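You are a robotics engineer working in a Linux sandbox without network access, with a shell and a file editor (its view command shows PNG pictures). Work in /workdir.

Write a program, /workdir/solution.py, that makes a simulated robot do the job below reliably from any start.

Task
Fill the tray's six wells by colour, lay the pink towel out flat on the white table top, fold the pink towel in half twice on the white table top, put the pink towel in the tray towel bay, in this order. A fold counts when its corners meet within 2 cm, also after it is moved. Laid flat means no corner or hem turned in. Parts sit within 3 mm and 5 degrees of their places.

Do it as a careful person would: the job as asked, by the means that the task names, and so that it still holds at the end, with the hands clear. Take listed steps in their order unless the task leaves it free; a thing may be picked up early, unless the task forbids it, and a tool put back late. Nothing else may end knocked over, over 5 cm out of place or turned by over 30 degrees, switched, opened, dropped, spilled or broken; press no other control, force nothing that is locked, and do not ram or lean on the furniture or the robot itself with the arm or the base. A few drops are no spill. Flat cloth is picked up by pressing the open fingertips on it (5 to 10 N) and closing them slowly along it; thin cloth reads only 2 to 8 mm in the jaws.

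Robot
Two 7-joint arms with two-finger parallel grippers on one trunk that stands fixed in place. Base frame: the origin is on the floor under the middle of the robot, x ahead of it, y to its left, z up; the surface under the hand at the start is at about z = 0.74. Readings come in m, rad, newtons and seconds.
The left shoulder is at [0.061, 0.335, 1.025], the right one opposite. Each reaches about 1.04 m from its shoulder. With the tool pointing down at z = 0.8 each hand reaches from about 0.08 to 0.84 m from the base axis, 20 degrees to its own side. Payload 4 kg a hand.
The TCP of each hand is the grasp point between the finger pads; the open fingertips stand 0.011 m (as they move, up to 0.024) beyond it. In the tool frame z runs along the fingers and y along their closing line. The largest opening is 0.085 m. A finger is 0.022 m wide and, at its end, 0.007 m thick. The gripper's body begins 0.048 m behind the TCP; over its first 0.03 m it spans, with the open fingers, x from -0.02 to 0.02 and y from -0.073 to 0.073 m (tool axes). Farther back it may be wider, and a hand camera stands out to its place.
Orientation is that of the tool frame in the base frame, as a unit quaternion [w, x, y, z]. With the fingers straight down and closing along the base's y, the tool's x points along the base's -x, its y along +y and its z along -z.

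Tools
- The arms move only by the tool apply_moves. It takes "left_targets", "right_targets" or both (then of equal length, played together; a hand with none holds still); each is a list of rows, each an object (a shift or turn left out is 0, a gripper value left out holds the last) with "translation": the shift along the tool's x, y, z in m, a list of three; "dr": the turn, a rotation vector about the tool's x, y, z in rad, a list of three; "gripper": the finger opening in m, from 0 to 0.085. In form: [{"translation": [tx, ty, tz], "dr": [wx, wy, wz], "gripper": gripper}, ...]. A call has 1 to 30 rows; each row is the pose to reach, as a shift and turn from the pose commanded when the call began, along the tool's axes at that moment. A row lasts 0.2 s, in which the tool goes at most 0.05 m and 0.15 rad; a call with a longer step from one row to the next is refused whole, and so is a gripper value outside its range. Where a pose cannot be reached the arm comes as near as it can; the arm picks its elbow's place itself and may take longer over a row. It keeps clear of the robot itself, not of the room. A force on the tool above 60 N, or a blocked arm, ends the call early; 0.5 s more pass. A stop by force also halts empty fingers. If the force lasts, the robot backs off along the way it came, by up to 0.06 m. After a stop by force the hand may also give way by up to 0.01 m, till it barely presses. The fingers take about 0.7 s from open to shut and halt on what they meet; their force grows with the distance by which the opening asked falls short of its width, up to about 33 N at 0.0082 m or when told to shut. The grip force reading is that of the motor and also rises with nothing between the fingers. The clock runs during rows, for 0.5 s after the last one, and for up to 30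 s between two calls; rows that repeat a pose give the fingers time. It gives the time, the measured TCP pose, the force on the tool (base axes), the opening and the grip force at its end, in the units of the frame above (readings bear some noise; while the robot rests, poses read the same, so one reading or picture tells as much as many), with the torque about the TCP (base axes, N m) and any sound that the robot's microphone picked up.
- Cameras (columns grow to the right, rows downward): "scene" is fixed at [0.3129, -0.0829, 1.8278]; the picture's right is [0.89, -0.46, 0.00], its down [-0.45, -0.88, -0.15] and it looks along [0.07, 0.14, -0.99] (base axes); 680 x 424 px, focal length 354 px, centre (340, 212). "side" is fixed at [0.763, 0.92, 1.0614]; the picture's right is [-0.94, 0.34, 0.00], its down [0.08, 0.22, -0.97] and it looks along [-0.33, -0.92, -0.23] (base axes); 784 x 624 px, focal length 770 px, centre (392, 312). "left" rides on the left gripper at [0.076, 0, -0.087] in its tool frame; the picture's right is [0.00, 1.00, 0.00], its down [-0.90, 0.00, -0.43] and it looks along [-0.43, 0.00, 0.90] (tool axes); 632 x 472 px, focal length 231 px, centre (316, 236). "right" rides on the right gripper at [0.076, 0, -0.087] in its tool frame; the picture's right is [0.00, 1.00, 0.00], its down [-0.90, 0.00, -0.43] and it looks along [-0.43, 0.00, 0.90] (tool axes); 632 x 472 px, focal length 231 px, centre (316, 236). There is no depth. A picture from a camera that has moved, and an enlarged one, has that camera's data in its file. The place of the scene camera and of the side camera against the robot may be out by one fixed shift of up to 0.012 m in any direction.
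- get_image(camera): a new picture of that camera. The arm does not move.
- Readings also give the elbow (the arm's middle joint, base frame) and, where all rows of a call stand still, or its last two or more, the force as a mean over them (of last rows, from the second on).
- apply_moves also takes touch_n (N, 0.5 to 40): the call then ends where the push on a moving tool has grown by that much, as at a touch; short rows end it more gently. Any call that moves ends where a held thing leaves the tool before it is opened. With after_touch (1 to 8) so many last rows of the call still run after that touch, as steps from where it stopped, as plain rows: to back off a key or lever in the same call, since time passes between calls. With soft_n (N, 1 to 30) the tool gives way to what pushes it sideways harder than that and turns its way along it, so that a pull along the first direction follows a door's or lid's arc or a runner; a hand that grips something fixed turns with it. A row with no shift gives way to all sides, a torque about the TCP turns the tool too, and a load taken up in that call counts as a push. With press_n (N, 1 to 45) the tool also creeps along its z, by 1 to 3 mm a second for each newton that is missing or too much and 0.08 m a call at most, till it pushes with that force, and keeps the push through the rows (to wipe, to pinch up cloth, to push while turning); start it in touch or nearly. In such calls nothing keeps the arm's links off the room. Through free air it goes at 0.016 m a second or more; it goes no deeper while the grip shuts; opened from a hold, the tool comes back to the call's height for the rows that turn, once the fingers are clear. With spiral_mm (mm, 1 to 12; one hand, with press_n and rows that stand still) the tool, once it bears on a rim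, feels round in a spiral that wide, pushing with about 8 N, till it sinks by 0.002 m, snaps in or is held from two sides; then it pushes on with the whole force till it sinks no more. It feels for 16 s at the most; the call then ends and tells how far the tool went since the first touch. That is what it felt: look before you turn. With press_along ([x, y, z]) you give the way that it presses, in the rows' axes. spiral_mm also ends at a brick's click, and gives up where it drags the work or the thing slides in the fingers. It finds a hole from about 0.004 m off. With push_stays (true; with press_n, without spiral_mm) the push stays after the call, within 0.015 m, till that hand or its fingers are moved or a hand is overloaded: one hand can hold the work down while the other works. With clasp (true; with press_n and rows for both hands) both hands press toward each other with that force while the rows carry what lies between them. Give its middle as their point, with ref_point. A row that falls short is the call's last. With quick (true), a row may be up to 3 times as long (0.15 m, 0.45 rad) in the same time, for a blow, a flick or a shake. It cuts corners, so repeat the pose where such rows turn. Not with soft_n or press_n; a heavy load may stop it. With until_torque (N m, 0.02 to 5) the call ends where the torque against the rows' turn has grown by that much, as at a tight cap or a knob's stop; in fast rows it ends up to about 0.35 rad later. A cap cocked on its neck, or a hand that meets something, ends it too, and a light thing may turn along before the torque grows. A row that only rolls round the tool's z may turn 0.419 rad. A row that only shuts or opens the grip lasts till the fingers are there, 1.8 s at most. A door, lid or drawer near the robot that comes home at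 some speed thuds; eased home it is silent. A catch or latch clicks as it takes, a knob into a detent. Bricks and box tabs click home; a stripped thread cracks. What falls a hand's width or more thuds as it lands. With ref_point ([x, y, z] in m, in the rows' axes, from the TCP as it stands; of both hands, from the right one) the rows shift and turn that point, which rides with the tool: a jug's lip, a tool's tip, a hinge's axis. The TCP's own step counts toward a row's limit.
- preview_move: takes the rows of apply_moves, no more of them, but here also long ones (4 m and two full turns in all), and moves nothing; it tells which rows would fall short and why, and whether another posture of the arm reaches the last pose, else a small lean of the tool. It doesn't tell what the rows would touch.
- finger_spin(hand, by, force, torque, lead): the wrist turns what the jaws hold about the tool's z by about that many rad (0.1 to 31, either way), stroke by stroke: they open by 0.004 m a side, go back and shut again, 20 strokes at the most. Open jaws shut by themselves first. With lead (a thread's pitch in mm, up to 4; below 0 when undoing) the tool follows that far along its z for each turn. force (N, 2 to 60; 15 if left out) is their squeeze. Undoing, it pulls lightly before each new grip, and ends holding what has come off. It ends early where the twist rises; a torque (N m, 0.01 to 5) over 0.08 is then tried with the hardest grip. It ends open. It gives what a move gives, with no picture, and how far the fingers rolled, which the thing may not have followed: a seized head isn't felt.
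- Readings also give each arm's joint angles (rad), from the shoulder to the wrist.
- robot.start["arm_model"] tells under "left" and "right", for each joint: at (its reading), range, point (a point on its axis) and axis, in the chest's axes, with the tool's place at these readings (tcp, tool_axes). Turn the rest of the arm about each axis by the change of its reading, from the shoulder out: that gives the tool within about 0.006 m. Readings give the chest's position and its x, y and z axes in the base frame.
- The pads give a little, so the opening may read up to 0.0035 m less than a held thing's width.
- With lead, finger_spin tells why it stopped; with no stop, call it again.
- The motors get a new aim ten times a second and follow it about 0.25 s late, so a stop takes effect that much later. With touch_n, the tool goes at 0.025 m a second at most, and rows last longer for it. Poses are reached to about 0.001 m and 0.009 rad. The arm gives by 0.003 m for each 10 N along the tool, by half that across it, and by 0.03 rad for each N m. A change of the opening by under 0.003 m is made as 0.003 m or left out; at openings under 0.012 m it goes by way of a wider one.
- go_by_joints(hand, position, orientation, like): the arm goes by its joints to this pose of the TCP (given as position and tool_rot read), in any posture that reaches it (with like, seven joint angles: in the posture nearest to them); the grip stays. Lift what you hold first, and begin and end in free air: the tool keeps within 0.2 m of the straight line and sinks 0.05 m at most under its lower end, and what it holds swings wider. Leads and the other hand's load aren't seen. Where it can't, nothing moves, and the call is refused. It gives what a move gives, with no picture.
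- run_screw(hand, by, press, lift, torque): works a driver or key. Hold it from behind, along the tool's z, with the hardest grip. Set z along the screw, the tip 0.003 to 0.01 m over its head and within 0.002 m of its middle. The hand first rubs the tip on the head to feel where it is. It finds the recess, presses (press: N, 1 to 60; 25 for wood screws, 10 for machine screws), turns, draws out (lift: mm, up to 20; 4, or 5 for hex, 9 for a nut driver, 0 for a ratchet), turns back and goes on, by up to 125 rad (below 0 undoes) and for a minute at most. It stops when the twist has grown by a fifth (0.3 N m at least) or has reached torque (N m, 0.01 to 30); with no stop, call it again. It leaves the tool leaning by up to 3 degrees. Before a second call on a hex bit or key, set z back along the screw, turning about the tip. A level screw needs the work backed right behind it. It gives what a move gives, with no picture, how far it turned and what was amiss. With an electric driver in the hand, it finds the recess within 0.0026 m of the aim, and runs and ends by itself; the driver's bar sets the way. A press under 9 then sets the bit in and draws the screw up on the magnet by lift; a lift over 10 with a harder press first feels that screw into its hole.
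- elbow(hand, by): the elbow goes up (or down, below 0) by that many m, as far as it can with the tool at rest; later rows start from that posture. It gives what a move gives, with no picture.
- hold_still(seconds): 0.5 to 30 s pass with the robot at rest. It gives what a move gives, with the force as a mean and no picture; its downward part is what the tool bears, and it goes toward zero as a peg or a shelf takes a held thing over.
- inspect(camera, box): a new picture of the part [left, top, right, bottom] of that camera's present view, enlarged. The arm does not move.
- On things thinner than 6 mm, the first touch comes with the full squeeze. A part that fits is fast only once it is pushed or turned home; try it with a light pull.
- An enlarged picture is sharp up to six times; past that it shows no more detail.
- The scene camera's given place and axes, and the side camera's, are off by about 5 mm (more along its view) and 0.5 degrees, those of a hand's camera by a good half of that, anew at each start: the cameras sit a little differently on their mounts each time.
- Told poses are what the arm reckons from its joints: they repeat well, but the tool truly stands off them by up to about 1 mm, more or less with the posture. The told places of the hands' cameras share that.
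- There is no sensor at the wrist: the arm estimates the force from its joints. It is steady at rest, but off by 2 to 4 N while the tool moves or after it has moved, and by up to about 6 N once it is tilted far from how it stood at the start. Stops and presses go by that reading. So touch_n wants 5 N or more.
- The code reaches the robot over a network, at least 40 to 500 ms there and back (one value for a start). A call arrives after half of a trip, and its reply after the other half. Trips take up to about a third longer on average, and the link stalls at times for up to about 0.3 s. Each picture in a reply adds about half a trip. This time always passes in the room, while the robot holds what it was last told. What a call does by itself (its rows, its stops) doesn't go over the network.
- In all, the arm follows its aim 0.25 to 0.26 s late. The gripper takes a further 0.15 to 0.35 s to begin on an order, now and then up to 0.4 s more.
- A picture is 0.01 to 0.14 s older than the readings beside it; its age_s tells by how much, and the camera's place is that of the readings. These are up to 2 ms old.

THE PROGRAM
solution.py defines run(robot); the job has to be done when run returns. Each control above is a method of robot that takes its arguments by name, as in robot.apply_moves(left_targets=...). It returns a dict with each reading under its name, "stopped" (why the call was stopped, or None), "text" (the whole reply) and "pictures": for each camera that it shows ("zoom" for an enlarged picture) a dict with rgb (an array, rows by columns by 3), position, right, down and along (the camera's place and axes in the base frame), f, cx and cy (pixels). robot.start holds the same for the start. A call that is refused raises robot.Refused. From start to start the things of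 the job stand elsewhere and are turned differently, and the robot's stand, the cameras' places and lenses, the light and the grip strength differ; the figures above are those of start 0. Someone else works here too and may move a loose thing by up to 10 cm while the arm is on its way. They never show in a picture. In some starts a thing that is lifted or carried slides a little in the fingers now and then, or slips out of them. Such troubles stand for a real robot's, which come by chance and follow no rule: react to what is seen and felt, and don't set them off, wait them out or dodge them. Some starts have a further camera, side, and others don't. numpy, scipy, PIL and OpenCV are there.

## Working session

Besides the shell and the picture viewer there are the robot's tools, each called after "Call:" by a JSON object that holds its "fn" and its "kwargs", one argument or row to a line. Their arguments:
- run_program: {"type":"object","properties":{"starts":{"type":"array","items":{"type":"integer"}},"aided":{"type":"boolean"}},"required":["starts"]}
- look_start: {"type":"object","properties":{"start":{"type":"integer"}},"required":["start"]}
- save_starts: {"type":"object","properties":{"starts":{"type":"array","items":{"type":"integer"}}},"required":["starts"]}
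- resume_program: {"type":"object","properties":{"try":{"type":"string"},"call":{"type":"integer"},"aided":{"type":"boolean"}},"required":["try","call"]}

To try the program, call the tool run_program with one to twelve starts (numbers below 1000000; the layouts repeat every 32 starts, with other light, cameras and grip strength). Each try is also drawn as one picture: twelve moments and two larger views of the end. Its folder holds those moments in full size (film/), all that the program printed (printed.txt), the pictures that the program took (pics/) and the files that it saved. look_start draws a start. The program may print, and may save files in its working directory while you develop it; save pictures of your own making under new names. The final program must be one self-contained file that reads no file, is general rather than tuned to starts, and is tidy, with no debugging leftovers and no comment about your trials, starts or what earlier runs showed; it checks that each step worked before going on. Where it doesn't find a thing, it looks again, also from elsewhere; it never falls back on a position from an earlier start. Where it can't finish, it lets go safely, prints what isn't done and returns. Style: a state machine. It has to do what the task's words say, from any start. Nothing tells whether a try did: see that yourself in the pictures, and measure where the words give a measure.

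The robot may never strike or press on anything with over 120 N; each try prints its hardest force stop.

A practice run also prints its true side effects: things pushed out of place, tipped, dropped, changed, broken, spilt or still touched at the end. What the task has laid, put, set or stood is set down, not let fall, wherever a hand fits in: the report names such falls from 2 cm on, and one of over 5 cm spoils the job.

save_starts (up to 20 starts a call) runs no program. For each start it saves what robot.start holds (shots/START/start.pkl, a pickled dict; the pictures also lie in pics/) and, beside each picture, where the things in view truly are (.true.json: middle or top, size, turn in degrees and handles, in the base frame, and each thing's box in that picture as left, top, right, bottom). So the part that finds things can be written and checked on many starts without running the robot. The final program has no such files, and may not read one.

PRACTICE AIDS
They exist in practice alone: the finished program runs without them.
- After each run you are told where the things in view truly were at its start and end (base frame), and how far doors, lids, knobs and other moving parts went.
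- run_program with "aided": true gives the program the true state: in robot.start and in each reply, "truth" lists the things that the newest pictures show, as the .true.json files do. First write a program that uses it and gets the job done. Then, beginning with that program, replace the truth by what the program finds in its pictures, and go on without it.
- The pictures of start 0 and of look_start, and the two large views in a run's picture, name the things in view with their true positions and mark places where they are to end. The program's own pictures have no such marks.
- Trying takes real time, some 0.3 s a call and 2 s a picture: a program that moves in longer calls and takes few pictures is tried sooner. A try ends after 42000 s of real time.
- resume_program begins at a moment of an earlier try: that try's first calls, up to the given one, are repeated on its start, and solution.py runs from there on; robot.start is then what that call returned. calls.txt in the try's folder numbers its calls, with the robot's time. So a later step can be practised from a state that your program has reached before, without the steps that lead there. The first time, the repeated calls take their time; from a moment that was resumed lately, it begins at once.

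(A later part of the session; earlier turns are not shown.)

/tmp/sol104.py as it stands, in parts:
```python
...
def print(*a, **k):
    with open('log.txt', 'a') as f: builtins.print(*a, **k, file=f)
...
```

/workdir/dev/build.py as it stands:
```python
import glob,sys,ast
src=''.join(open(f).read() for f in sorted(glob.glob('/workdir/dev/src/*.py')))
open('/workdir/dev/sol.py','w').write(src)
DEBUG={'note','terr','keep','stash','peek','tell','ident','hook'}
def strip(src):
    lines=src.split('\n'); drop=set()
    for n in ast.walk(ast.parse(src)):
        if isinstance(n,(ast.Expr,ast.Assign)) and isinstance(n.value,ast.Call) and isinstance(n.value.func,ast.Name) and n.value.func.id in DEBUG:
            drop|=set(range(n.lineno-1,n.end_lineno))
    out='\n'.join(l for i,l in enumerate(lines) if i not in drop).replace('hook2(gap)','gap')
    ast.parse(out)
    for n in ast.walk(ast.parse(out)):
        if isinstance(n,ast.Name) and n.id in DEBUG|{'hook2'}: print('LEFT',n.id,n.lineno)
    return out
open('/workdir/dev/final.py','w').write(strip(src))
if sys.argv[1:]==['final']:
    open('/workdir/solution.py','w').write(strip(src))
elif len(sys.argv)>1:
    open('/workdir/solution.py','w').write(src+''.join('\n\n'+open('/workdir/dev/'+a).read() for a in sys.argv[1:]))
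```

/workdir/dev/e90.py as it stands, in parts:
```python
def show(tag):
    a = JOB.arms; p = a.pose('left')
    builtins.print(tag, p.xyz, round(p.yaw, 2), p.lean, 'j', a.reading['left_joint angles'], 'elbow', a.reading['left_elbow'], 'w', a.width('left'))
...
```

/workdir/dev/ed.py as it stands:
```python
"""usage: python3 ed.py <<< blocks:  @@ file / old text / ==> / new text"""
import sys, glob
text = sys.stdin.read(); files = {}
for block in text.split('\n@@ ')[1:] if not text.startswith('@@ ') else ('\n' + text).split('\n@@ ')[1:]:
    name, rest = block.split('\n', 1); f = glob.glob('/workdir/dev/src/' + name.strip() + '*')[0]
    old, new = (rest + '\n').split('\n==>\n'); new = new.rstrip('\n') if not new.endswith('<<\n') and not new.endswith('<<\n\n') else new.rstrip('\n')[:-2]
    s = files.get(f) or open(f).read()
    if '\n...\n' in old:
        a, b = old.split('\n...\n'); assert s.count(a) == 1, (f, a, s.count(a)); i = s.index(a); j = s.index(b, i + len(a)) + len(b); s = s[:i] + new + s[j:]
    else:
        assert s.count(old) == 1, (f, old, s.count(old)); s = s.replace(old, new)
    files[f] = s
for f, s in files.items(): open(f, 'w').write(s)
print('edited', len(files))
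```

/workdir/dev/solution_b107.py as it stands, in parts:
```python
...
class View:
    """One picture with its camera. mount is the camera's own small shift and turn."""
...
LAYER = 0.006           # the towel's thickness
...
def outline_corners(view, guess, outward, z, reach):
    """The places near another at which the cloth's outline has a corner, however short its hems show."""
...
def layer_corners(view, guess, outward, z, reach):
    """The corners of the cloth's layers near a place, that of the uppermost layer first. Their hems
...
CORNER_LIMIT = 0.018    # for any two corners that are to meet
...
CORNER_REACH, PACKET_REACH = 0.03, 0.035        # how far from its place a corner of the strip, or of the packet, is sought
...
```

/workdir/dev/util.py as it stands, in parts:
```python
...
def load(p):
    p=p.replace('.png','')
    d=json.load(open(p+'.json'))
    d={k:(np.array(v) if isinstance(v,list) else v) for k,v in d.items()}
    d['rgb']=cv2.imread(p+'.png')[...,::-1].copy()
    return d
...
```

View /tmp/p115.png

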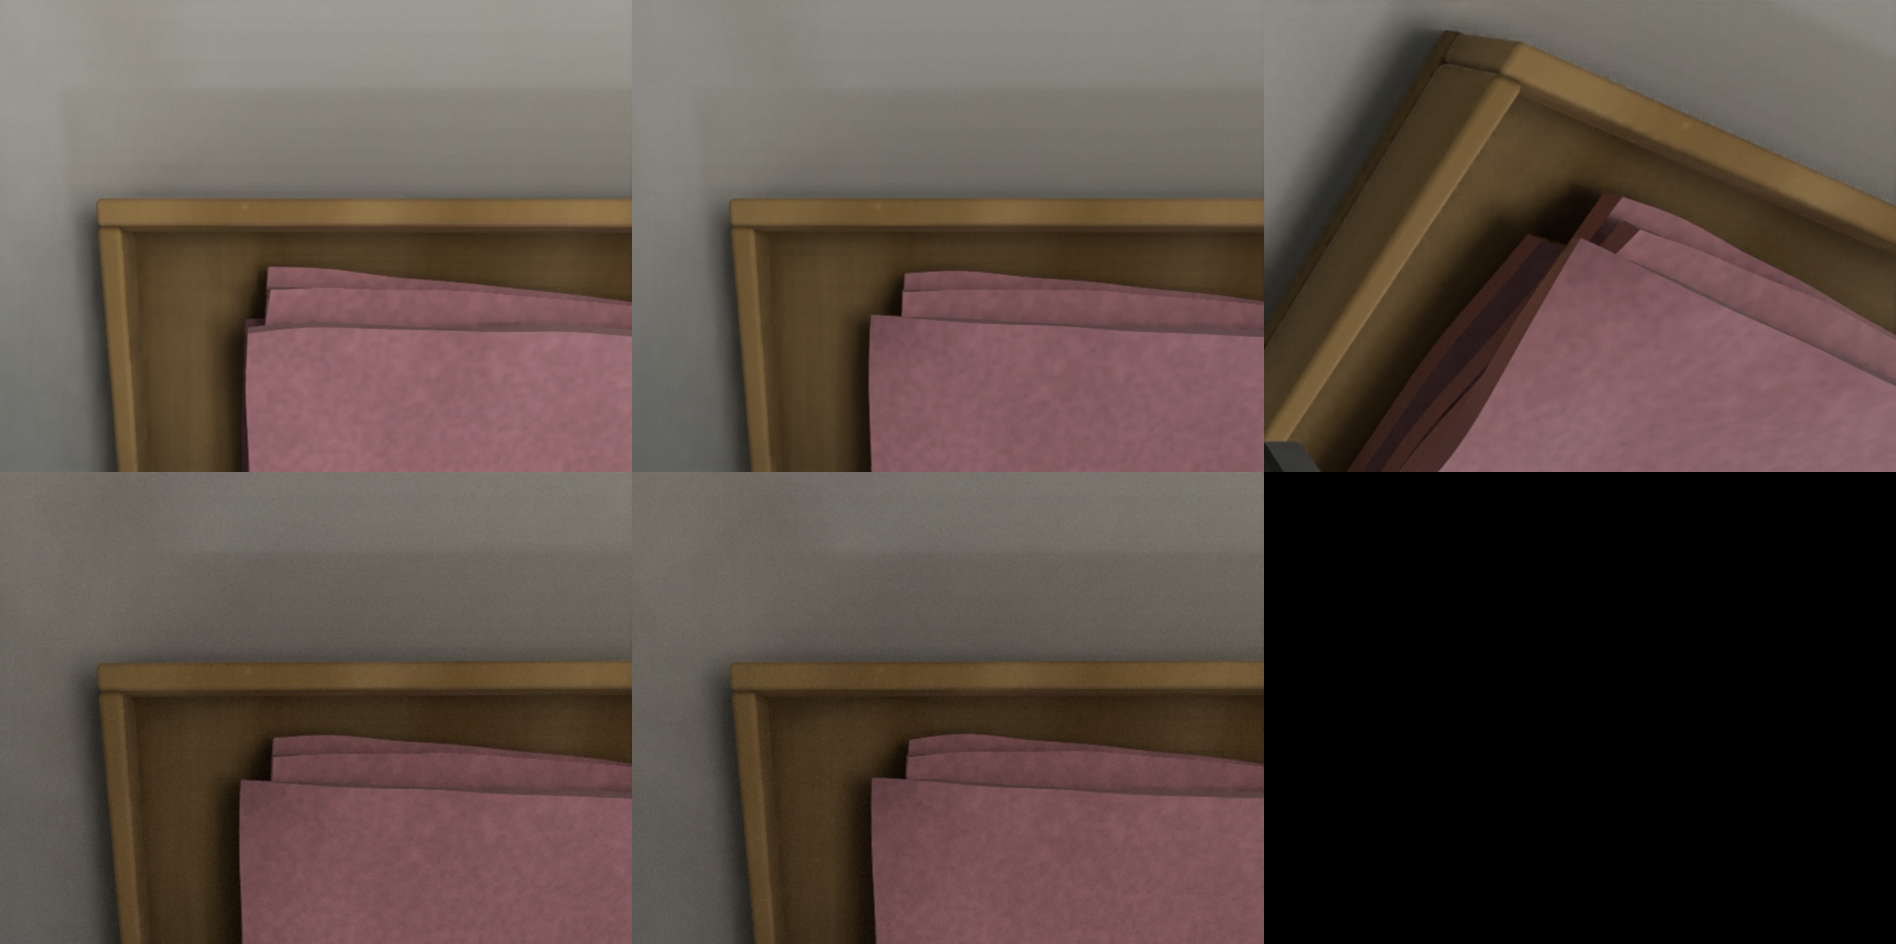

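```bash
cd /workdir/dev && python3 ed.py <<'EOF'
@@ 70
    def packet_corners(self, hand, floor=0.0):
...
        guess, outward, z = self.open_corner, self.outward("right"), self.table_z + floor + 3 * LAYER
==>
    def packet_corners(self, hand, floor, layers):
        """The packet's corners that show from above, the top layer's first; none unless so many layers show."""
        guess, outward, z = self.open_corner, self.outward("right"), self.table_z + floor + 3 * LAYER
@@ 70
        return found + outline_corners(view, guess, outward, z, PACKET_REACH + 0.005) if len(found) > 1 else []
==>
        return found + outline_corners(view, guess, outward, z, PACKET_REACH + 0.005) if len(found) >= layers else []
@@ 70
        """Looks for the packet's top corner near a place; says whether it lies there."""
==>
        """Looks for the packet's top corner near a place, and says whether it is laid out. The next
        layer's always stands out under it; where it doesn't, one of the two is turned back."""
@@ 70
        self.top = next(iter(self.packet_corners(hand, floor)), None)
==>
        self.top = next(iter(self.packet_corners(hand, floor, 2)), None)
@@ 70
        seen = self.packet_corners(hand, floor)
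==>
        seen = self.packet_corners(hand, floor, 1)
@@ 70
        meet = 0.008 < gap < CORNER_LIMIT + 0.00015 * min(self.refusals, 8)
==>
        meet = 0.007 < gap < CORNER_LIMIT + 0.00015 * min(self.refusals, 8)
EOF
python3 build.py final && cd .. && python3 dev/undef.py solution.py | grep -v "unused local"; diff dev/solution_b107.py solution.py; python3 - <<'EOF'
import json, numpy as np, solution as S
from PIL import Image
import inspect
print(inspect.signature(S.View.__init__))
for n,w in ((659,658),(652,651)):
    j=json.load(open(f'runs/115_start148/pics/{n}_zoom.json')); j['rgb']=np.array(Image.open(f'runs/115_start148/pics/{n}_zoom.png').convert('RGB'))
    try:
        white=np.median(j['rgb'][:60].reshape(-1,3),0)
        v=S.View(j,white); out=np.array([[0,-1.],[1,0]]); g=np.array([.4585,.1395])
        print(n,[ (x*1000).round() for x in S.layer_corners(v,g,out,.7615,.035)],[ (x*1000).round() for x in S.outline_corners(v,g,out,.7615,.04)])
    except Exception as e: print('ERR',repr(e),list(j))
EOF
cp solution.py dev/solution_pat.py; md5sum solution.py
```

```text
edited 1
unused globals ['run']
unused methods []
unread attrs set()
264a265,268
>     def wrist_flipped(self, hand):
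>         """Whether the forearm has rolled over, so that the last joint is near one of its ends."""
>         return abs(self.reading[hand + "_joint angles"][4]) > 2.0
> 
266c270,271
<         """Goes up, then through free air by the joints, and ends high over the table in the easy posture."""
---
>         """Goes up, then through free air by the joints, and ends high over the table in the easy posture.
>         Where the arm finds no way, the hand is first turned back to the middle of its range."""
268a274,281
>         try:
>             self.go_to_rest(hand)
>         except Setback:
>             now = self.aim[hand]
>             self.move({hand: self.leant_into_reach(hand, Pose(now.xyz, self.middle_yaw(hand, now.xyz)))})
>             self.go_to_rest(hand)
> 
>     def go_to_rest(self, hand):
1570a1584,1586
>             if arms.wrist_flipped(hand):
>                 with contextlib.suppress(Setback):
>                     arms.unwind(hand)
2229a2246,2248
> # The stack of corners is patted just outside the top layer's long hem and its short one.
> PAT_OUT, PAT_SIDE_OUT, PAT_HEIGHT, PAT_FORCE = 0.001, 0.006, 0.04, 16.0
> 
2257a2277
>         self.open_corner = self.top = None      # about where the packet's corners lie, and the top one
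2462,2466c2482,2484
<     def packet_corners(self, hand, guess, floor=0.0):
<         """The corners that show at the packet's open end, the top layer's first. The next layer's always
<         stands out under it; where it doesn't, one of the two is turned back, and there are none."""
<         other, outward, z = HANDS[hand == "left"], self.outward("right"), self.table_z + floor + 3 * LAYER
<         self.cloth.fly({other: self.cloth.aside(other)})
---
>     def packet_corners(self, hand, floor, layers):
>         """The packet's corners that show from above, the top layer's first; none unless so many layers show."""
>         guess, outward, z = self.open_corner, self.outward("right"), self.table_z + floor + 3 * LAYER
2471,2475c2489,2509
<         if len(found) < 2:
<             return []
<         found += outline_corners(view, guess, outward, z, PACKET_REACH + 0.005)
<         covered = self.covered_corners(hand, found, floor)
<         return found + covered if covered else []
---
>         return found + outline_corners(view, guess, outward, z, PACKET_REACH + 0.005) if len(found) >= layers else []
> 
>     def sight_top(self, hand, guess, floor=0.0):
>         """Looks for the packet's top corner near a place, and says whether it is laid out. The next
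>         layer's always stands out under it; where it doesn't, one of the two is turned back."""
>         other = HANDS[hand == "left"]
>         self.cloth.fly({other: self.cloth.aside(other)})
>         self.open_corner = guess
>         self.top = next(iter(self.packet_corners(hand, floor, 2)), None)
>         return self.top is not None
> 
>     def pat(self, hand, floor=0.0):
>         """Pats the stack of corners down with the closed fingertips. Returns the corners that then show."""
>         over = self.at_corner("right", self.top, -PAT_OUT, floor + PAT_HEIGHT, hand=hand, side_inset=-PAT_SIDE_OUT)
>         self.arms.grip(hand, 0.0)
>         self.cloth.fly({hand: over}, height=0.11)
>         self.arms.move({hand: over.but(by=-UP * PAT_HEIGHT)}, touch_n=PAT_FORCE)
>         self.arms.go({hand: over}, speed=0.1)
>         seen = self.packet_corners(hand, floor, 1)
>         covered = self.covered_corners(hand, seen, floor) if seen else []
>         return seen + covered if covered else []
2494c2528
<         meet = 0.008 < gap < CORNER_LIMIT + 0.00015 * min(self.refusals, 8)
---
>         meet = 0.007 < gap < CORNER_LIMIT + 0.00015 * min(self.refusals, 8)
2497a2532,2536
>     def stroke_again(self):
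>         if not self.strokes:
>             raise Setback("the second fold has gone wrong")
>         return "stroke"
> 
2499,2500c2538
<         """Sees that the towel is a square packet and that its four corners meet. The lower two are known
<         from before they were covered."""
---
>         """Sees that the towel is a square packet with its top corner laid out."""
2503c2541,2545
<         seen = self.packet_corners("right", self.stack[:2].mean(0)) if neat else []
---
>         return "pat on table" if neat and self.sight_top("right", self.stack[:2].mean(0)) else self.stroke_again()
> 
>     def pat_on_table(self):
>         """Pats the four corners down and sees that they meet. The lower two are known from before they were covered."""
>         seen = self.pat("right")
2505,2507c2547
<             if self.strokes:
<                 return "stroke"
<             raise Setback("the second fold has gone wrong")
---
>             return self.stroke_again()
2555c2595
<         """Sees that the packet lies inside the bay, and that its corners still meet."""
---
>         """Sees that the packet lies inside the bay with its top corner laid out."""
2563,2564c2603
<         seen = self.packet_corners("left", outline[0] - 0.005 * (self.to_far - self.to_left), TRAY_FLOOR)
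<         if not seen:
---
>         if not self.sight_top("left", outline[0] - 0.005 * (self.to_far - self.to_left), TRAY_FLOOR):
2566c2605,2610
<         if not self.corners_meet(seen):
---
>         return "pat in bay"
> 
>     def pat_in_bay(self):
>         """Pats the four corners down and sees that they still meet."""
>         seen = self.pat("left", TRAY_FLOOR)
>         if not seen or not self.corners_meet(seen):
2575c2619
< PATIENCE = 10           # setbacks in a row in one state
---
> PATIENCE = 15           # setbacks in a row in one state
2619a2664
>             "pat on table": (2, folder.pat_on_table, "look at towel"),
2621a2667
>             "pat in bay": (3, folder.pat_in_bay, "find room"),
(self, picture, white, mount=array([0., 0., 0., 0., 0., 0.]))
659 [array([463., 139.])] [array([462., 140.]), array([452., 131.])]
652 [array([462., 140.]), array([453., 130.])] [array([462., 140.]), array([453., 130.])]
4755f7e5f5299f4d4cfbc1c8893ae711  solution.py
```

Call:
{"fn": "run_program", "kwargs": {
  "starts": [152,153,154,155,156,157,158,159,160,161,162,163],
  "aided": false
}}

```text
start 152: the program ran to its end; ended at 1186 s after 698 calls; force stops 0; side effects: none; picture: runs/117_start152/film.png
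truly, at the start (base frame, m): green mask cup middle [0.554, 0.418, 0.763], turned 139.0 degrees; orange scrub pot middle [0.545, 0.336, 0.765], turned -76.0 degrees; blue toner flask middle [0.718, 0.095, 0.783], turned -138.0 degrees; black charcoal tub middle [0.552, 0.027, 0.766], turned -38.0 degrees; red balm stick middle [0.665, 0.064, 0.771], turned 38.0 degrees; purple face roller middle [0.613, 0.283, 0.796], turned 13.0 degrees; pink towel middle [0.785, 0.217, 0.759], its own corners [[0.797, 0.225, 0.743], [0.896, 0.179, 0.747], [0.674, 0.115, 0.743], [0.757, 0.348, 0.743]], 37% lying open; white table top top [0.608, -0.256, 0.74], turned 90.0 degrees; tray towel bay top [0.39, 0.225, 0.745], turned 90.0 degrees; facial tray middle [0.39, 0.269, 0.752], turned -90.0 degrees; roller holder middle [0.648, 0.394, 0.753], turned -90.0 degrees
truly, at the end (base frame, m): green mask cup middle [0.464, 0.375, 0.768], turned 108.0 degrees; orange scrub pot middle [0.401, 0.393, 0.77], turned -61.0 degrees; blue toner flask middle [0.359, 0.351, 0.788], turned -108.0 degrees; black charcoal tub middle [0.304, 0.366, 0.771], turned 14.0 degrees; red balm stick middle [0.342, 0.399, 0.776], turned 51.0 degrees; purple face roller middle [0.411, 0.345, 0.801], turned 0.0 degrees; pink towel middle [0.389, 0.222, 0.757], its own corners [[0.465, 0.145, 0.759], [0.456, 0.137, 0.752], [0.46, 0.151, 0.748], [0.462, 0.148, 0.765]], 27% lying open; white table top top [0.608, -0.256, 0.74], turned 90.0 degrees; tray towel bay top [0.39, 0.225, 0.745], turned 90.0 degrees; folded grey t-shirt middle [0.462, -0.79, 0.769], turned -89.0 degrees; folded grey t-shirt middle [0.479, -0.785, 0.749], turned -91.0 degrees; facial tray middle [0.39, 0.269, 0.752], turned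 -90.0 degrees
insert: a move was stopped: out of reach
grasp: the black part is no longer where it was
spread by two: the right hand has no hold on the towel
spread by one: the left hand has no hold on the towel

start 153: the program ran to its end; ended at 5954 s after 3737 calls; force stops 0; side effects: none; picture: runs/117_start153/film.png
truly, at the start (base frame, m): green mask cup middle [0.511, 0.341, 0.763], turned 93.0 degrees; orange scrub pot middle [0.585, 0.052, 0.765], turned -107.0 degrees; blue toner flask middle [0.504, 0.279, 0.783], turned 21.0 degrees; black charcoal tub middle [0.473, -0.002, 0.766], turned 3.0 degrees; red balm stick middle [0.537, 0.144, 0.771], turned -137.0 degrees; purple face roller middle [0.484, 0.434, 0.796], turned 107.0 degrees; pink towel middle [0.74, 0.195, 0.76], its own corners [[0.748, 0.215, 0.743], [0.852, 0.187, 0.751], [0.654, 0.097, 0.743], [0.723, 0.297, 0.757]], 31% lying open; white table top top [0.558, -0.256, 0.74], turned 90.0 degrees; tray towel bay top [0.34, 0.225, 0.745], turned 90.0 degrees; facial tray middle [0.34, 0.269, 0.752], turned -90.0 degrees; roller holder middle [0.598, 0.394, 0.753], turned -90.0 degrees
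truly, at the end (base frame, m): green mask cup middle [0.414, 0.373, 0.768], turned 17.0 degrees; orange scrub pot middle [0.351, 0.392, 0.77], turned -63.0 degrees; blue toner flask middle [0.31, 0.351, 0.788], turned -8.0 degrees; black charcoal tub middle [0.255, 0.366, 0.771], turned 62.0 degrees; red balm stick middle [0.292, 0.399, 0.776], turned -92.0 degrees; purple face roller middle [0.362, 0.344, 0.801], turned 180.0 degrees; pink towel middle [0.347, 0.219, 0.759], its own corners [[0.42, 0.145, 0.764], [0.427, 0.153, 0.748], [0.423, 0.149, 0.753], [0.418, 0.14, 0.756]], 25% lying open; white table top top [0.558, -0.256, 0.74], turned 90.0 degrees; tray towel bay top [0.34, 0.225, 0.745], turned 90.0 degrees; folded grey t-shirt middle [0.412, -0.79, 0.769], turned -89.0 degrees; folded grey t-shirt middle [0.429, -0.785, 0.749], turned -91.0 degrees; facial tray middle [0.34, 0.269, 0.752], turned -90.0 degrees; roller holder middle [0.598, 0.394, 0.753], turned -90.0 degrees
spread by two: a move was stopped: stopped in row 14 (right hand): the held thing left the tool; the commanded pose is now the measured one
spread by one: a move was stopped: stopped in row 3 (right hand): the held thing left the tool; the commanded pose is now the measured one
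compare corners: the first fold's corners do not meet
compare corners: the first fold's corners do not meet
compare corners: a corner of the towel is not where it should be
spread by two: a move was stopped: stopped in row 3 (left hand): the held thing left the tool; the commanded pose is now the measured one
compare corners: a corner of the towel is not where it should be
pat in bay: the towel's corners no longer meet
pat on table: the second fold's corners do not meet
pat on table: the second fold's corners do not meet
pat on table: the second fold's corners do not meet
spread by two: a move was stopped: stopped in row 3 (right hand): the held thing left the tool; the commanded pose is now the measured one
spread by two: a move was stopped: stopped in row 3 (right hand): the held thing left the tool; the commanded pose is now the measured one
pat on table: the second fold's corners do not meet
spread by one: a move was stopped: stopped in row 19 (right hand): the held thing left the tool; the commanded pose is now the measured one
compare corners: the first fold's corners do not meet
spread by one: a move was stopped: stopped in row 3 (left hand): the held thing left the tool; the commanded pose is now the measured one
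spread by one: a move was stopped: stopped in row 3 (right hand): the held thing left the tool; the commanded pose is now the measured one
spread by one: a move was stopped: stopped in row 3 (right hand): the held thing left the tool; the commanded pose is now the measured one
pat on table: the second fold's corners do not meet

start 154: the program ran to its end; ended at 2417 s after 1394 calls; force stops 0; side effects: none; picture: runs/117_start154/film.png
truly, at the start (base frame, m): green mask cup middle [0.608, 0.46, 0.763], turned -137.0 degrees; orange scrub pot middle [0.642, 0.353, 0.765], turned -99.0 degrees; blue toner flask middle [0.627, 0.266, 0.783], turned 143.0 degrees; black charcoal tub middle [0.489, 0.084, 0.766], turned -66.0 degrees; red balm stick middle [0.581, 0.103, 0.771], turned -141.0 degrees; purple face roller middle [0.662, 0.124, 0.796], turned -103.0 degrees; pink towel middle [0.834, 0.263, 0.758], its own corners [[0.847, 0.273, 0.743], [0.949, 0.237, 0.745], [0.74, 0.187, 0.743], [0.797, 0.383, 0.743]], 35% lying open; white table top top [0.658, -0.206, 0.74], turned 90.0 degrees; tray towel bay top [0.44, 0.275, 0.745], turned 90.0 degrees; facial tray middle [0.44, 0.319, 0.752], turned -90.0 degrees; roller holder middle [0.698, 0.443, 0.753], turned -90.0 degrees
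truly, at the end (base frame, m): green mask cup middle [0.514, 0.424, 0.768], turned -137.0 degrees; orange scrub pot middle [0.452, 0.442, 0.77], turned -84.0 degrees; blue toner flask middle [0.41, 0.4, 0.788], turned 114.0 degrees; black charcoal tub middle [0.355, 0.417, 0.771], turned -20.0 degrees; red balm stick middle [0.392, 0.449, 0.776], turned -81.0 degrees; purple face roller middle [0.461, 0.394, 0.801], turned 15.0 degrees; pink towel middle [0.444, 0.27, 0.757], its own corners [[0.511, 0.197, 0.765], [0.518, 0.198, 0.751], [0.509, 0.188, 0.753], [0.515, 0.188, 0.761]], 27% lying open; white table top top [0.658, -0.206, 0.74], turned 90.0 degrees; tray towel bay top [0.44, 0.275, 0.745], turned 90.0 degrees; folded grey t-shirt middle [0.512, -0.74, 0.769], turned -89.0 degrees; folded grey t-shirt middle [0.529, -0.735, 0.749], turned -91.0 degrees; facial tray middle [0.44, 0.319, 0.752], turned -90.0 degrees
spread by two: a move was stopped: stopped in row 14 (left hand): the held thing left the tool; the commanded pose is now the measured one
pat in bay: the towel's corners no longer meet
spread by one: a move was stopped: stopped in row 3 (left hand): the held thing left the tool; the commanded pose is now the measured one
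pat on table: the second fold has gone wrong
compare corners: the first fold's corners do not meet

start 155: the program ran to its end; ended at 2072 s after 1263 calls; force stops 0; side effects: none; picture: runs/117_start155/film.png
truly, at the start (base frame, m): green mask cup middle [0.502, 0.338, 0.763], turned 33.0 degrees; orange scrub pot middle [0.539, 0.158, 0.765], turned 9.0 degrees; blue toner flask middle [0.674, 0.356, 0.783], turned 5.0 degrees; black charcoal tub middle [0.587, 0.015, 0.766], turned 110.0 degrees; red balm stick middle [0.589, -0.092, 0.771], turned 169.0 degrees; purple face roller middle [0.573, 0.265, 0.796], turned 75.0 degrees; pink towel middle [0.746, 0.135, 0.759], its own corners [[0.755, 0.145, 0.743], [0.857, 0.094, 0.747], [0.643, 0.07, 0.743], [0.73, 0.261, 0.744]], 37% lying open; white table top top [0.558, -0.306, 0.74], turned 90.0 degrees; tray towel bay top [0.34, 0.175, 0.745], turned 90.0 degrees; facial tray middle [0.34, 0.219, 0.752], turned -90.0 degrees; roller holder middle [0.598, 0.344, 0.753], turned -90.0 degrees
truly, at the end (base frame, m): green mask cup middle [0.414, 0.324, 0.768], turned 32.0 degrees; orange scrub pot middle [0.352, 0.343, 0.77], turned 39.0 degrees; blue toner flask middle [0.31, 0.301, 0.788], turned -24.0 degrees; black charcoal tub middle [0.254, 0.317, 0.771], turned 139.0 degrees; red balm stick middle [0.292, 0.349, 0.776], turned -71.0 degrees; purple face roller middle [0.361, 0.295, 0.801], turned 0.0 degrees; pink towel middle [0.341, 0.179, 0.756], its own corners [[0.412, 0.1, 0.759], [0.413, 0.097, 0.754], [0.415, 0.104, 0.748], [0.416, 0.111, 0.764]], 27% lying open; white table top top [0.558, -0.306, 0.74], turned 90.0 degrees; tray towel bay top [0.34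, 0.175, 0.745], turned 90.0 degrees; folded grey t-shirt middle [0.412, -0.84, 0.769], turned -89.0 degrees; folded grey t-shirt middle [0.429, -0.835, 0.749], turned -91.0 degrees; facial tray middle [0.34, 0.219, 0.752], turned -90.0 degrees; roller holder middle [0.598, 0.344, 0.753], turned -90.0 degrees
spread by two: a move was stopped: stopped in row 15 (right hand): the held thing left the tool; the commanded pose is now the measured one
spread by one: a move was stopped: stopped in row 3 (right hand): the held thing left the tool; the commanded pose is now the measured one
spread by two: a move was stopped: stopped in row 3 (left hand): the held thing left the tool; the commanded pose is now the measured one
compare corners: a corner of the towel is not where it should be
spread by two: a move was stopped: stopped in row 3 (right hand): the held thing left the tool; the commanded pose is now the measured one
pat on table: the second fold's corners do not meet

start 156: the program ran to its end; ended at 570 s after 355 calls; force stops 0; side effects: none; picture: runs/117_start156/film.png
truly, at the start (base frame, m): green mask cup middle [0.512, 0.254, 0.763], turned -98.0 degrees; orange scrub pot middle [0.713, 0.306, 0.765], turned -133.0 degrees; blue toner flask middle [0.354, -0.058, 0.783], turned -121.0 degrees; black charcoal tub middle [0.571, -0.106, 0.766], turned -60.0 degrees; red balm stick middle [0.525, 0.115, 0.771], turned -65.0 degrees; purple face roller middle [0.608, 0.355, 0.796], turned -142.0 degrees; pink towel middle [0.744, 0.077, 0.758], its own corners [[0.759, 0.084, 0.743], [0.855, 0.031, 0.746], [0.639, 0.013, 0.743], [0.73, 0.208, 0.743]], 38% lying open; white table top top [0.558, -0.356, 0.74], turned 90.0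 degrees; tray towel bay top [0.34, 0.125, 0.745], turned 90.0 degrees; roller holder middle [0.598, 0.293, 0.753], turned -90.0 degrees; facial tray middle [0.34, 0.169, 0.752], turned -90.0 degrees
truly, at the end (base frame, m): green mask cup middle [0.414, 0.273, 0.768], turned -98.0 degrees; orange scrub pot middle [0.352, 0.292, 0.77], turned -119.0 degrees; blue toner flask middle [0.31, 0.251, 0.788], turned -88.0 degrees; black charcoal tub middle [0.255, 0.267, 0.771], turned -91.0 degrees; red balm stick middle [0.292, 0.299, 0.776], turned 40.0 degrees; purple face roller middle [0.362, 0.245, 0.801], turned 165.0 degrees; pink towel middle [0.344, 0.119, 0.757], its own corners [[0.419, 0.055, 0.753], [0.421, 0.049, 0.748], [0.416, 0.051, 0.765], [0.419, 0.039, 0.762]], 27% lying open; white table top top [0.558, -0.356, 0.74], turned 90.0 degrees; tray towel bay top [0.34, 0.125, 0.745], turned 90.0 degrees; folded grey t-shirt middle [0.412, -0.89, 0.769], turned -89.0 degrees; folded grey t-shirt middle [0.429, -0.885, 0.749], turned -91.0 degrees

start 157: the program ran to its end; ended at 1362 s after 738 calls; force stops 0; side effects: none; picture: runs/117_start157/film.png
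truly, at the start (base frame, m): green mask cup middle [0.512, 0.326, 0.763], turned -98.0 degrees; orange scrub pot middle [0.494, -0.156, 0.765], turned -46.0 degrees; blue toner flask middle [0.578, 0.216, 0.783], turned 63.0 degrees; black charcoal tub middle [0.501, 0.091, 0.766], turned 34.0 degrees; red balm stick middle [0.57, -0.059, 0.771], turned 114.0 degrees; purple face roller middle [0.726, 0.312, 0.796], turned -178.0 degrees; pink towel middle [0.683, 0.122, 0.758], its own corners [[0.696, 0.126, 0.743], [0.794, 0.085, 0.745], [0.572, 0.044, 0.743], [0.661, 0.244, 0.743]], 37% lying open; white table top top [0.558, -0.356, 0.74], turned 90.0 degrees; tray towel bay top [0.34, 0.125, 0.745], turned 90.0 degrees; roller holder middle [0.598, 0.294, 0.753], turned -90.0 degrees; facial tray middle [0.34, 0.169, 0.752], turned -90.0 degrees
truly, at the end (base frame, m): green mask cup middle [0.414, 0.274, 0.768], turned -114.0 degrees; orange scrub pot middle [0.351, 0.293, 0.77], turned 14.0 degrees; blue toner flask middle [0.31, 0.251, 0.788], turned 63.0 degrees; black charcoal tub middle [0.255, 0.266, 0.771], turned 49.0 degrees; red balm stick middle [0.291, 0.298, 0.776], turned -154.0 degrees; purple face roller middle [0.361, 0.244, 0.801], turned 165.0 degrees; pink towel middle [0.347, 0.119, 0.758], its own corners [[0.415, 0.05, 0.766], [0.428, 0.05, 0.75], [0.421, 0.044, 0.755], [0.415, 0.037, 0.763]], 27% lying open; white table top top [0.558, -0.356, 0.74], turned 90.0 degrees; tray towel bay top [0.34, 0.125, 0.745], turned 90.0 degrees; folded grey t-shirt middle [0.412, -0.89, 0.769], turned -89.0 degrees; folded grey t-shirt middle [0.429, -0.885, 0.749], turned -91.0 degrees
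pat in bay: the towel's corners no longer meet

start 158: the program ran to its end; ended at 2081 s after 1378 calls; force stops 0; side effects: none; picture: runs/117_start158/film.png
truly, at the start (base frame, m): green mask cup middle [0.519, 0.308, 0.763], turned -84.0 degrees; orange scrub pot middle [0.603, -0.048, 0.765], turned -25.0 degrees; blue toner flask middle [0.713, 0.345, 0.783], turned -60.0 degrees; black charcoal tub middle [0.511, 0.2, 0.766], turned 166.0 degrees; red balm stick middle [0.42, -0.033, 0.771], turned 152.0 degrees; purple face roller middle [0.607, 0.361, 0.8], turned -90.0 degrees; pink towel middle [0.701, 0.18, 0.759], its own corners [[0.709, 0.195, 0.743], [0.813, 0.145, 0.748], [0.602, 0.055, 0.743], [0.668, 0.311, 0.744]], 36% lying open; white table top top [0.558, -0.306, 0.74], turned 90.0 degrees; tray towel bay top [0.34, 0.175, 0.745], turned 90.0 degrees; roller holder middle [0.607, 0.36, 0.753], turned -90.0 degrees; facial tray middle [0.34, 0.219, 0.752], turned -90.0 degrees
truly, at the end (base frame, m): green mask cup middle [0.415, 0.324, 0.768], turned -70.0 degrees; orange scrub pot middle [0.353, 0.343, 0.77], turned 21.0 degrees; blue toner flask middle [0.31, 0.301, 0.788], turned -90.0 degrees; black charcoal tub middle [0.256, 0.317, 0.771], turned -178.0 degrees; red balm stick middle [0.293, 0.349, 0.776], turned -103.0 degrees; purple face roller middle [0.363, 0.295, 0.801], turned 180.0 degrees; pink towel middle [0.343, 0.168, 0.758], its own corners [[0.413, 0.086, 0.758], [0.411, 0.084, 0.752], [0.415, 0.093, 0.748], [0.417, 0.099, 0.764]], 26% lying open; white table top top [0.558, -0.306, 0.74], turned 90.0 degrees; tray towel bay top [0.34, 0.175, 0.745], turned 90.0 degrees; folded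 grey t-shirt middle [0.412, -0.84, 0.769], turned -89.0 degrees; folded grey t-shirt middle [0.429, -0.835, 0.749], turned -91.0 degrees; facial tray middle [0.34, 0.219, 0.752], turned -90.0 degrees; roller holder middle [0.606, 0.36, 0.753], turned -90.0 degrees
pat on table: the second fold's corners do not meet
compare corners: the first fold's corners do not meet
pat on table: the second fold's corners do not meet
pat in bay: the towel's corners no longer meet

start 159: the program ran to its end; ended at 2398 s after 1290 calls; force stops 0; side effects: none; picture: runs/117_start159/film.png
truly, at the start (base frame, m): green mask cup middle [0.613, 0.46, 0.763], turned -86.0 degrees; orange scrub pot middle [0.661, 0.372, 0.765], turned -75.0 degrees; blue toner flask middle [0.685, 0.027, 0.783], turned -167.0 degrees; black charcoal tub middle [0.651, 0.252, 0.766], turned -78.0 degrees; red balm stick middle [0.594, 0.089, 0.771], turned 99.0 degrees; purple face roller middle [0.688, 0.489, 0.796], turned -177.0 degrees; pink towel middle [0.82, 0.208, 0.759], its own corners [[0.837, 0.213, 0.743], [0.935, 0.174, 0.747], [0.718, 0.097, 0.743], [0.78, 0.34, 0.744]], 37% lying open; white table top top [0.658, -0.206, 0.74], turned 90.0 degrees; tray towel bay top [0.44, 0.275, 0.745], turned 90.0 degrees; facial tray middle [0.44, 0.319, 0.752], turned -90.0 degrees; roller holder middle [0.698, 0.443, 0.753], turned -90.0 degrees
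truly, at the end (base frame, m): green mask cup middle [0.513, 0.423, 0.768], turned -69.0 degrees; orange scrub pot middle [0.451, 0.442, 0.77], turned -61.0 degrees; blue toner flask middle [0.409, 0.401, 0.788], turned -172.0 degrees; black charcoal tub middle [0.354, 0.416, 0.771], turned -48.0 degrees; red balm stick middle [0.39, 0.449, 0.776], turned 159.0 degrees; purple face roller middle [0.461, 0.394, 0.801], turned -165.0 degrees; pink towel middle [0.437, 0.272, 0.757], its own corners [[0.509, 0.198, 0.766], [0.512, 0.19, 0.758], [0.503, 0.187, 0.751], [0.51, 0.202, 0.748]], 27% lying open; white table top top [0.658, -0.206, 0.74], turned 90.0 degrees; tray towel bay top [0.439, 0.275, 0.745], turned 90.0 degrees; folded grey t-shirt middle [0.512, -0.74, 0.769], turned -89.0 degrees; folded grey t-shirt middle [0.529, -0.735, 0.749], turned -91.0 degrees; facial tray middle [0.439, 0.319, 0.752], turned -90.0 degrees
grasp: the green part is no longer where it was
check bay: the towel does not lie neatly in the bay
spread by one: the right hand has no hold on the towel
spread by two: the left hand has no hold on the towel
spread by two: a move was stopped: stopped in row 3 (left hand): the held thing left the tool; the commanded pose is now the measured one
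spread by two: a move was stopped: stopped in row 3 (right hand): the held thing left the tool; the commanded pose is now the measured one
spread by two: the left hand has no hold on the towel
spread by one: a move was stopped: stopped in row 3 (right hand): the held thing left the tool; the commanded pose is now the measured one
spread by one: the right hand has no hold on the towel
spread by one: the left hand has no hold on the towel
spread by one: the right hand has no hold on the towel
spread by one: a move was stopped: stopped in row 20 (right hand): the held thing left the tool; the commanded pose is now the measured one
spread by two: a move was stopped: stopped in row 12 (right hand): the held thing left the tool; the commanded pose is now the measured one
pat on table: the second fold's corners do not meet
check second fold: the second fold has gone wrong

start 160: the program ran to its end; ended at 951 s after 614 calls; force stops 0; side effects: none; picture: runs/117_start160/film.png
truly, at the start (base frame, m): green mask cup middle [0.521, 0.371, 0.763], turned -109.0 degrees; orange scrub pot middle [0.536, 0.263, 0.765], turned -120.0 degrees; blue toner flask middle [0.519, 0.06, 0.783], turned -178.0 degrees; black charcoal tub middle [0.4, 0.101, 0.766], turned 156.0 degrees; red balm stick middle [0.407, 0.015, 0.771], turned -91.0 degrees; purple face roller middle [0.728, 0.457, 0.796], turned 141.0 degrees; pink towel middle [0.701, 0.247, 0.758], its own corners [[0.716, 0.259, 0.743], [0.821, 0.229, 0.743], [0.614, 0.176, 0.743], [0.687, 0.359, 0.748]], 37% lying open; white table top top [0.558, -0.206, 0.74], turned 90.0 degrees; tray towel bay top [0.34, 0.275, 0.745], turned 90.0 degrees; roller holder middle [0.598, 0.443,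 0.753], turned -90.0 degrees; facial tray middle [0.34, 0.319, 0.752], turned -90.0 degrees
truly, at the end (base frame, m): green mask cup middle [0.415, 0.424, 0.768], turned -95.0 degrees; orange scrub pot middle [0.352, 0.442, 0.77], turned -92.0 degrees; blue toner flask middle [0.311, 0.401, 0.788], turned -178.0 degrees; black charcoal tub middle [0.256, 0.416, 0.771], turned -108.0 degrees; red balm stick middle [0.292, 0.449, 0.776], turned -16.0 degrees; purple face roller middle [0.362, 0.394, 0.801], turned -165.0 degrees; pink towel middle [0.343, 0.267, 0.757], its own corners [[0.41, 0.195, 0.765], [0.412, 0.184, 0.758], [0.409, 0.182, 0.753], [0.419, 0.195, 0.748]], 27% lying open; white table top top [0.558, -0.206, 0.74], turned 90.0 degrees; tray towel bay top [0.34, 0.275, 0.745], turned 90.0 degrees; folded grey t-shirt middle [0.412, -0.74, 0.769], turned -89.0 degrees; folded grey t-shirt middle [0.429, -0.735, 0.749], turned -91.0 degrees; facial tray middle [0.34, 0.319, 0.752], turned -90.0 degrees; roller holder middle [0.598, 0.443, 0.753], turned -90.0 degrees
carry: a move was stopped: stopped in row 6 (left hand): the held thing left the tool; the commanded pose is now the measured one
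carry: a move was stopped: stopped in row 5 (left hand): the held thing left the tool; the commanded pose is now the measured one
spread by one: a move was stopped: stopped in row 3 (left hand): the held thing left the tool; the commanded pose is now the measured one
spread by two: a move was stopped: stopped in row 11 (right hand): the held thing left the tool; the commanded pose is now the measured one

start 161: the program ran to its end; ended at 699 s after 413 calls; force stops 0; side effects: none; picture: runs/117_start161/film.png
truly, at the start (base frame, m): green mask cup middle [0.557, 0.434, 0.763], turned 33.0 degrees; orange scrub pot middle [0.749, 0.481, 0.765], turned 139.0 degrees; blue toner flask middle [0.663, 0.136, 0.783], turned 2.0 degrees; black charcoal tub middle [0.411, -0.032, 0.766], turned 137.0 degrees; red balm stick middle [0.607, 0.005, 0.771], turned 175.0 degrees; purple face roller middle [0.552, 0.197, 0.796], turned 123.0 degrees; pink towel middle [0.802, 0.269, 0.759], its own corners [[0.818, 0.274, 0.743], [0.916, 0.231, 0.748], [0.69, 0.197, 0.743], [0.779, 0.394, 0.744]], 37% lying open; white table top top [0.608, -0.206, 0.74], turned 90.0 degrees; tray towel bay top [0.39, 0.275, 0.745], turned 90.0 degrees; facial tray middle [0.39, 0.319, 0.752], turned -90.0 degrees; roller holder middle [0.648, 0.443, 0.753], turned -90.0 degrees
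truly, at the end (base frame, m): green mask cup middle [0.464, 0.424, 0.768], turned 49.0 degrees; orange scrub pot middle [0.402, 0.443, 0.77], turned 138.0 degrees; blue toner flask middle [0.36, 0.4, 0.788], turned -27.0 degrees; black charcoal tub middle [0.305, 0.417, 0.771], turned -163.0 degrees; red balm stick middle [0.343, 0.449, 0.776], turned -95.0 degrees; purple face roller middle [0.412, 0.394, 0.801], turned -165.0 degrees; pink towel middle [0.393, 0.268, 0.757], its own corners [[0.459, 0.183, 0.752], [0.466, 0.195, 0.748], [0.46, 0.196, 0.765], [0.464, 0.184, 0.763]], 27% lying open; white table top top [0.608, -0.206, 0.74], turned 90.0 degrees; tray towel bay top [0.39, 0.275, 0.745], turned 90.0 degrees; folded grey t-shirt middle [0.462, -0.74, 0.769], turned -89.0 degrees; folded grey t-shirt middle [0.479, -0.735, 0.749], turned -91.0 degrees; facial tray middle [0.39, 0.319, 0.752], turned -90.0 degrees; roller holder middle [0.648, 0.443, 0.753], turned -90.0 degrees
grasp: the green part is no longer where it was

start 162: the program ran to its end; ended at 8047 s after 5577 calls; force stops 0; side effects: none; picture: runs/117_start162/film.png
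truly, at the start (base frame, m): green mask cup middle [0.526, 0.43, 0.763], turned -87.0 degrees; orange scrub pot middle [0.552, 0.327, 0.765], turned 77.0 degrees; blue toner flask middle [0.341, 0.08, 0.783], turned 14.0 degrees; black charcoal tub middle [0.594, 0.09, 0.766], turned 93.0 degrees; red balm stick middle [0.507, 0.145, 0.771], turned 171.0 degrees; purple face roller middle [0.556, 0.195, 0.796], turned -64.0 degrees; pink towel middle [0.714, 0.216, 0.758], its own corners [[0.73, 0.227, 0.743], [0.829, 0.185, 0.749], [0.621, 0.145, 0.743], [0.685, 0.343, 0.743]], 37% lying open; white table top top [0.558, -0.206, 0.74], turned 90.0 degrees; tray towel bay top [0.34, 0.275, 0.745], turned 90.0 degrees; roller holder middle [0.598, 0.443, 0.753], turned -90.0 degrees; facial tray middle [0.34, 0.319, 0.752], turned -90.0 degrees
truly, at the end (base frame, m): green mask cup middle [0.423, 0.428, 0.768], turned 179.0 degrees; orange scrub pot middle [0.362, 0.447, 0.77], turned -161.0 degrees; blue toner flask middle [0.32, 0.406, 0.788], turned 28.0 degrees; black charcoal tub middle [0.265, 0.423, 0.771], turned -132.0 degrees; red balm stick middle [0.302, 0.454, 0.776], turned -177.0 degrees; purple face roller middle [0.371, 0.399, 0.801], turned 15.0 degrees; pink towel middle [0.35, 0.279, 0.758], its own corners [[0.414, 0.205, 0.766], [0.422, 0.204, 0.749], [0.417, 0.192, 0.754], [0.414, 0.193, 0.762]], 26% lying open; white table top top [0.558, -0.206, 0.74], turned 90.0 degrees; tray towel bay top [0.348, 0.28, 0.745], turned 89.0 degrees; folded grey t-shirt middle [0.412, -0.74, 0.769], turned -89.0 degrees; folded grey t-shirt middle [0.429, -0.735, 0.749], turned -91.0 degrees; facial tray middle [0.349, 0.324, 0.752], turned -91.0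 degrees; roller holder middle [0.598, 0.443, 0.753], turned -90.0 degrees
 does not go into its well
carry: the tray is no longer where it was
insert: the green part does not go into its well
carry: the tray is no longer where it was
insert: the green part does not go into its well
insert: the green part does not go into its well
carry: the tray is no longer where it was
carry: the tray is no longer where it was
insert: the green part does not go into its well
insert: the green part does not go into its well
insert: the green part does not go into its well
insert: the green part does not go into its well
carry: the tray is no longer where it was
insert: the green part does not go into its well
insert: the green part does not go into its well
insert: the green part does not go into its well
carry: the tray is no longer where it was
insert: the green part does not go into its well
carry: the tray is no longer where it was
carry: the tray is no longer where it was
carry: the tray is no longer where it was
insert: the green part does not go into its well
insert: the green part does not go into its well
insert: the green part does not go into its well
insert: the green part does not go into its well
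insert: the green part does not go into its well
carry: the tray is no longer where it was
carry: the tray is no longer where it was
insert: the green part does not go into its well
carry: the tray is no longer where it was
insert: the green part does not go into its well
carry: the tray is no longer where it was
carry: the tray is no longer where it was
carry: the tray is no longer where it was
insert: the green part does not go into its well
carry: the tray is no longer where it was
carry: the tray is no longer where it was
spread by one: a move was stopped: stopped in row 19 (left hand): the held thing left the tool; the commanded pose is now the measured one
pat in bay: the towel's corners no longer meet
spread by two: a move was stopped: stopped in row 10 (right hand): the held thing left the tool; the commanded pose is now the measured one
pat on table: the second fold's corners do not meet
spread by one: a move was stopped: stopped in row 3 (left hand): the held thing left the tool; the commanded pose is now the measured one
spread by two: a move was stopped: stopped in row 14 (right hand): the held thing left the tool; the commanded pose is now the measured one
check all: the orange part does not sit in its well
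search: the orange part is not in sight
search: the orange part is not in sight
search: the orange part is not in sight

start 163: the program ran to its end; ended at 1464 s after 881 calls; force stops 0; side effects: none; picture: runs/117_start163/film.png
truly, at the start (base frame, m): green mask cup middle [0.511, 0.274, 0.763], turned -94.0 degrees; orange scrub pot middle [0.58, 0.265, 0.765], turned -85.0 degrees; blue toner flask middle [0.761, 0.356, 0.783], turned 35.0 degrees; black charcoal tub middle [0.499, -0.05, 0.766], turned 168.0 degrees; red balm stick middle [0.526, 0.206, 0.771], turned -36.0 degrees; purple face roller middle [0.403, -0.033, 0.796], turned 44.0 degrees; pink towel middle [0.743, 0.139, 0.759], its own corners [[0.757, 0.147, 0.743], [0.849, 0.086, 0.748], [0.616, 0.048, 0.743], [0.734, 0.268, 0.744]], 36% lying open; white table top top [0.558, -0.306, 0.74], turned 90.0 degrees; tray towel bay top [0.34, 0.175, 0.745], turned 90.0 degrees; roller holder middle [0.598, 0.343, 0.753], turned -90.0 degrees; facial tray middle [0.34, 0.219, 0.752], turned -90.0 degrees
truly, at the end (base frame, m): green mask cup middle [0.414, 0.324, 0.768], turned -79.0 degrees; orange scrub pot middle [0.352, 0.343, 0.77], turned -55.0 degrees; blue toner flask middle [0.31, 0.301, 0.788], turned -99.0 degrees; black charcoal tub middle [0.255, 0.317, 0.771], turned -162.0 degrees; red balm stick middle [0.292, 0.349, 0.776], turned 8.0 degrees; purple face roller middle [0.361, 0.295, 0.801], turned -15.0 degrees; pink towel middle [0.346, 0.17, 0.757], its own corners [[0.414, 0.086, 0.753], [0.427, 0.098, 0.748], [0.415, 0.103, 0.766], [0.412, 0.087, 0.762]], 27% lying open; white table top top [0.558, -0.306, 0.74], turned 90.0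 degrees; tray towel bay top [0.34, 0.175, 0.745], turned 90.0 degrees; folded grey t-shirt middle [0.412, -0.84, 0.769], turned -89.0 degrees; folded grey t-shirt middle [0.429, -0.835, 0.749], turned -91.0 degrees; facial tray middle [0.34, 0.219, 0.752], turned -90.0 degrees; roller holder middle [0.598, 0.343, 0.753], turned -90.0 degrees
pat on table: the second fold's corners do not meet
spread by two: a move was stopped: stopped in row 12 (right hand): the held thing left the tool; the commanded pose is now the measured one
pat on table: the second fold's corners do not meet
```

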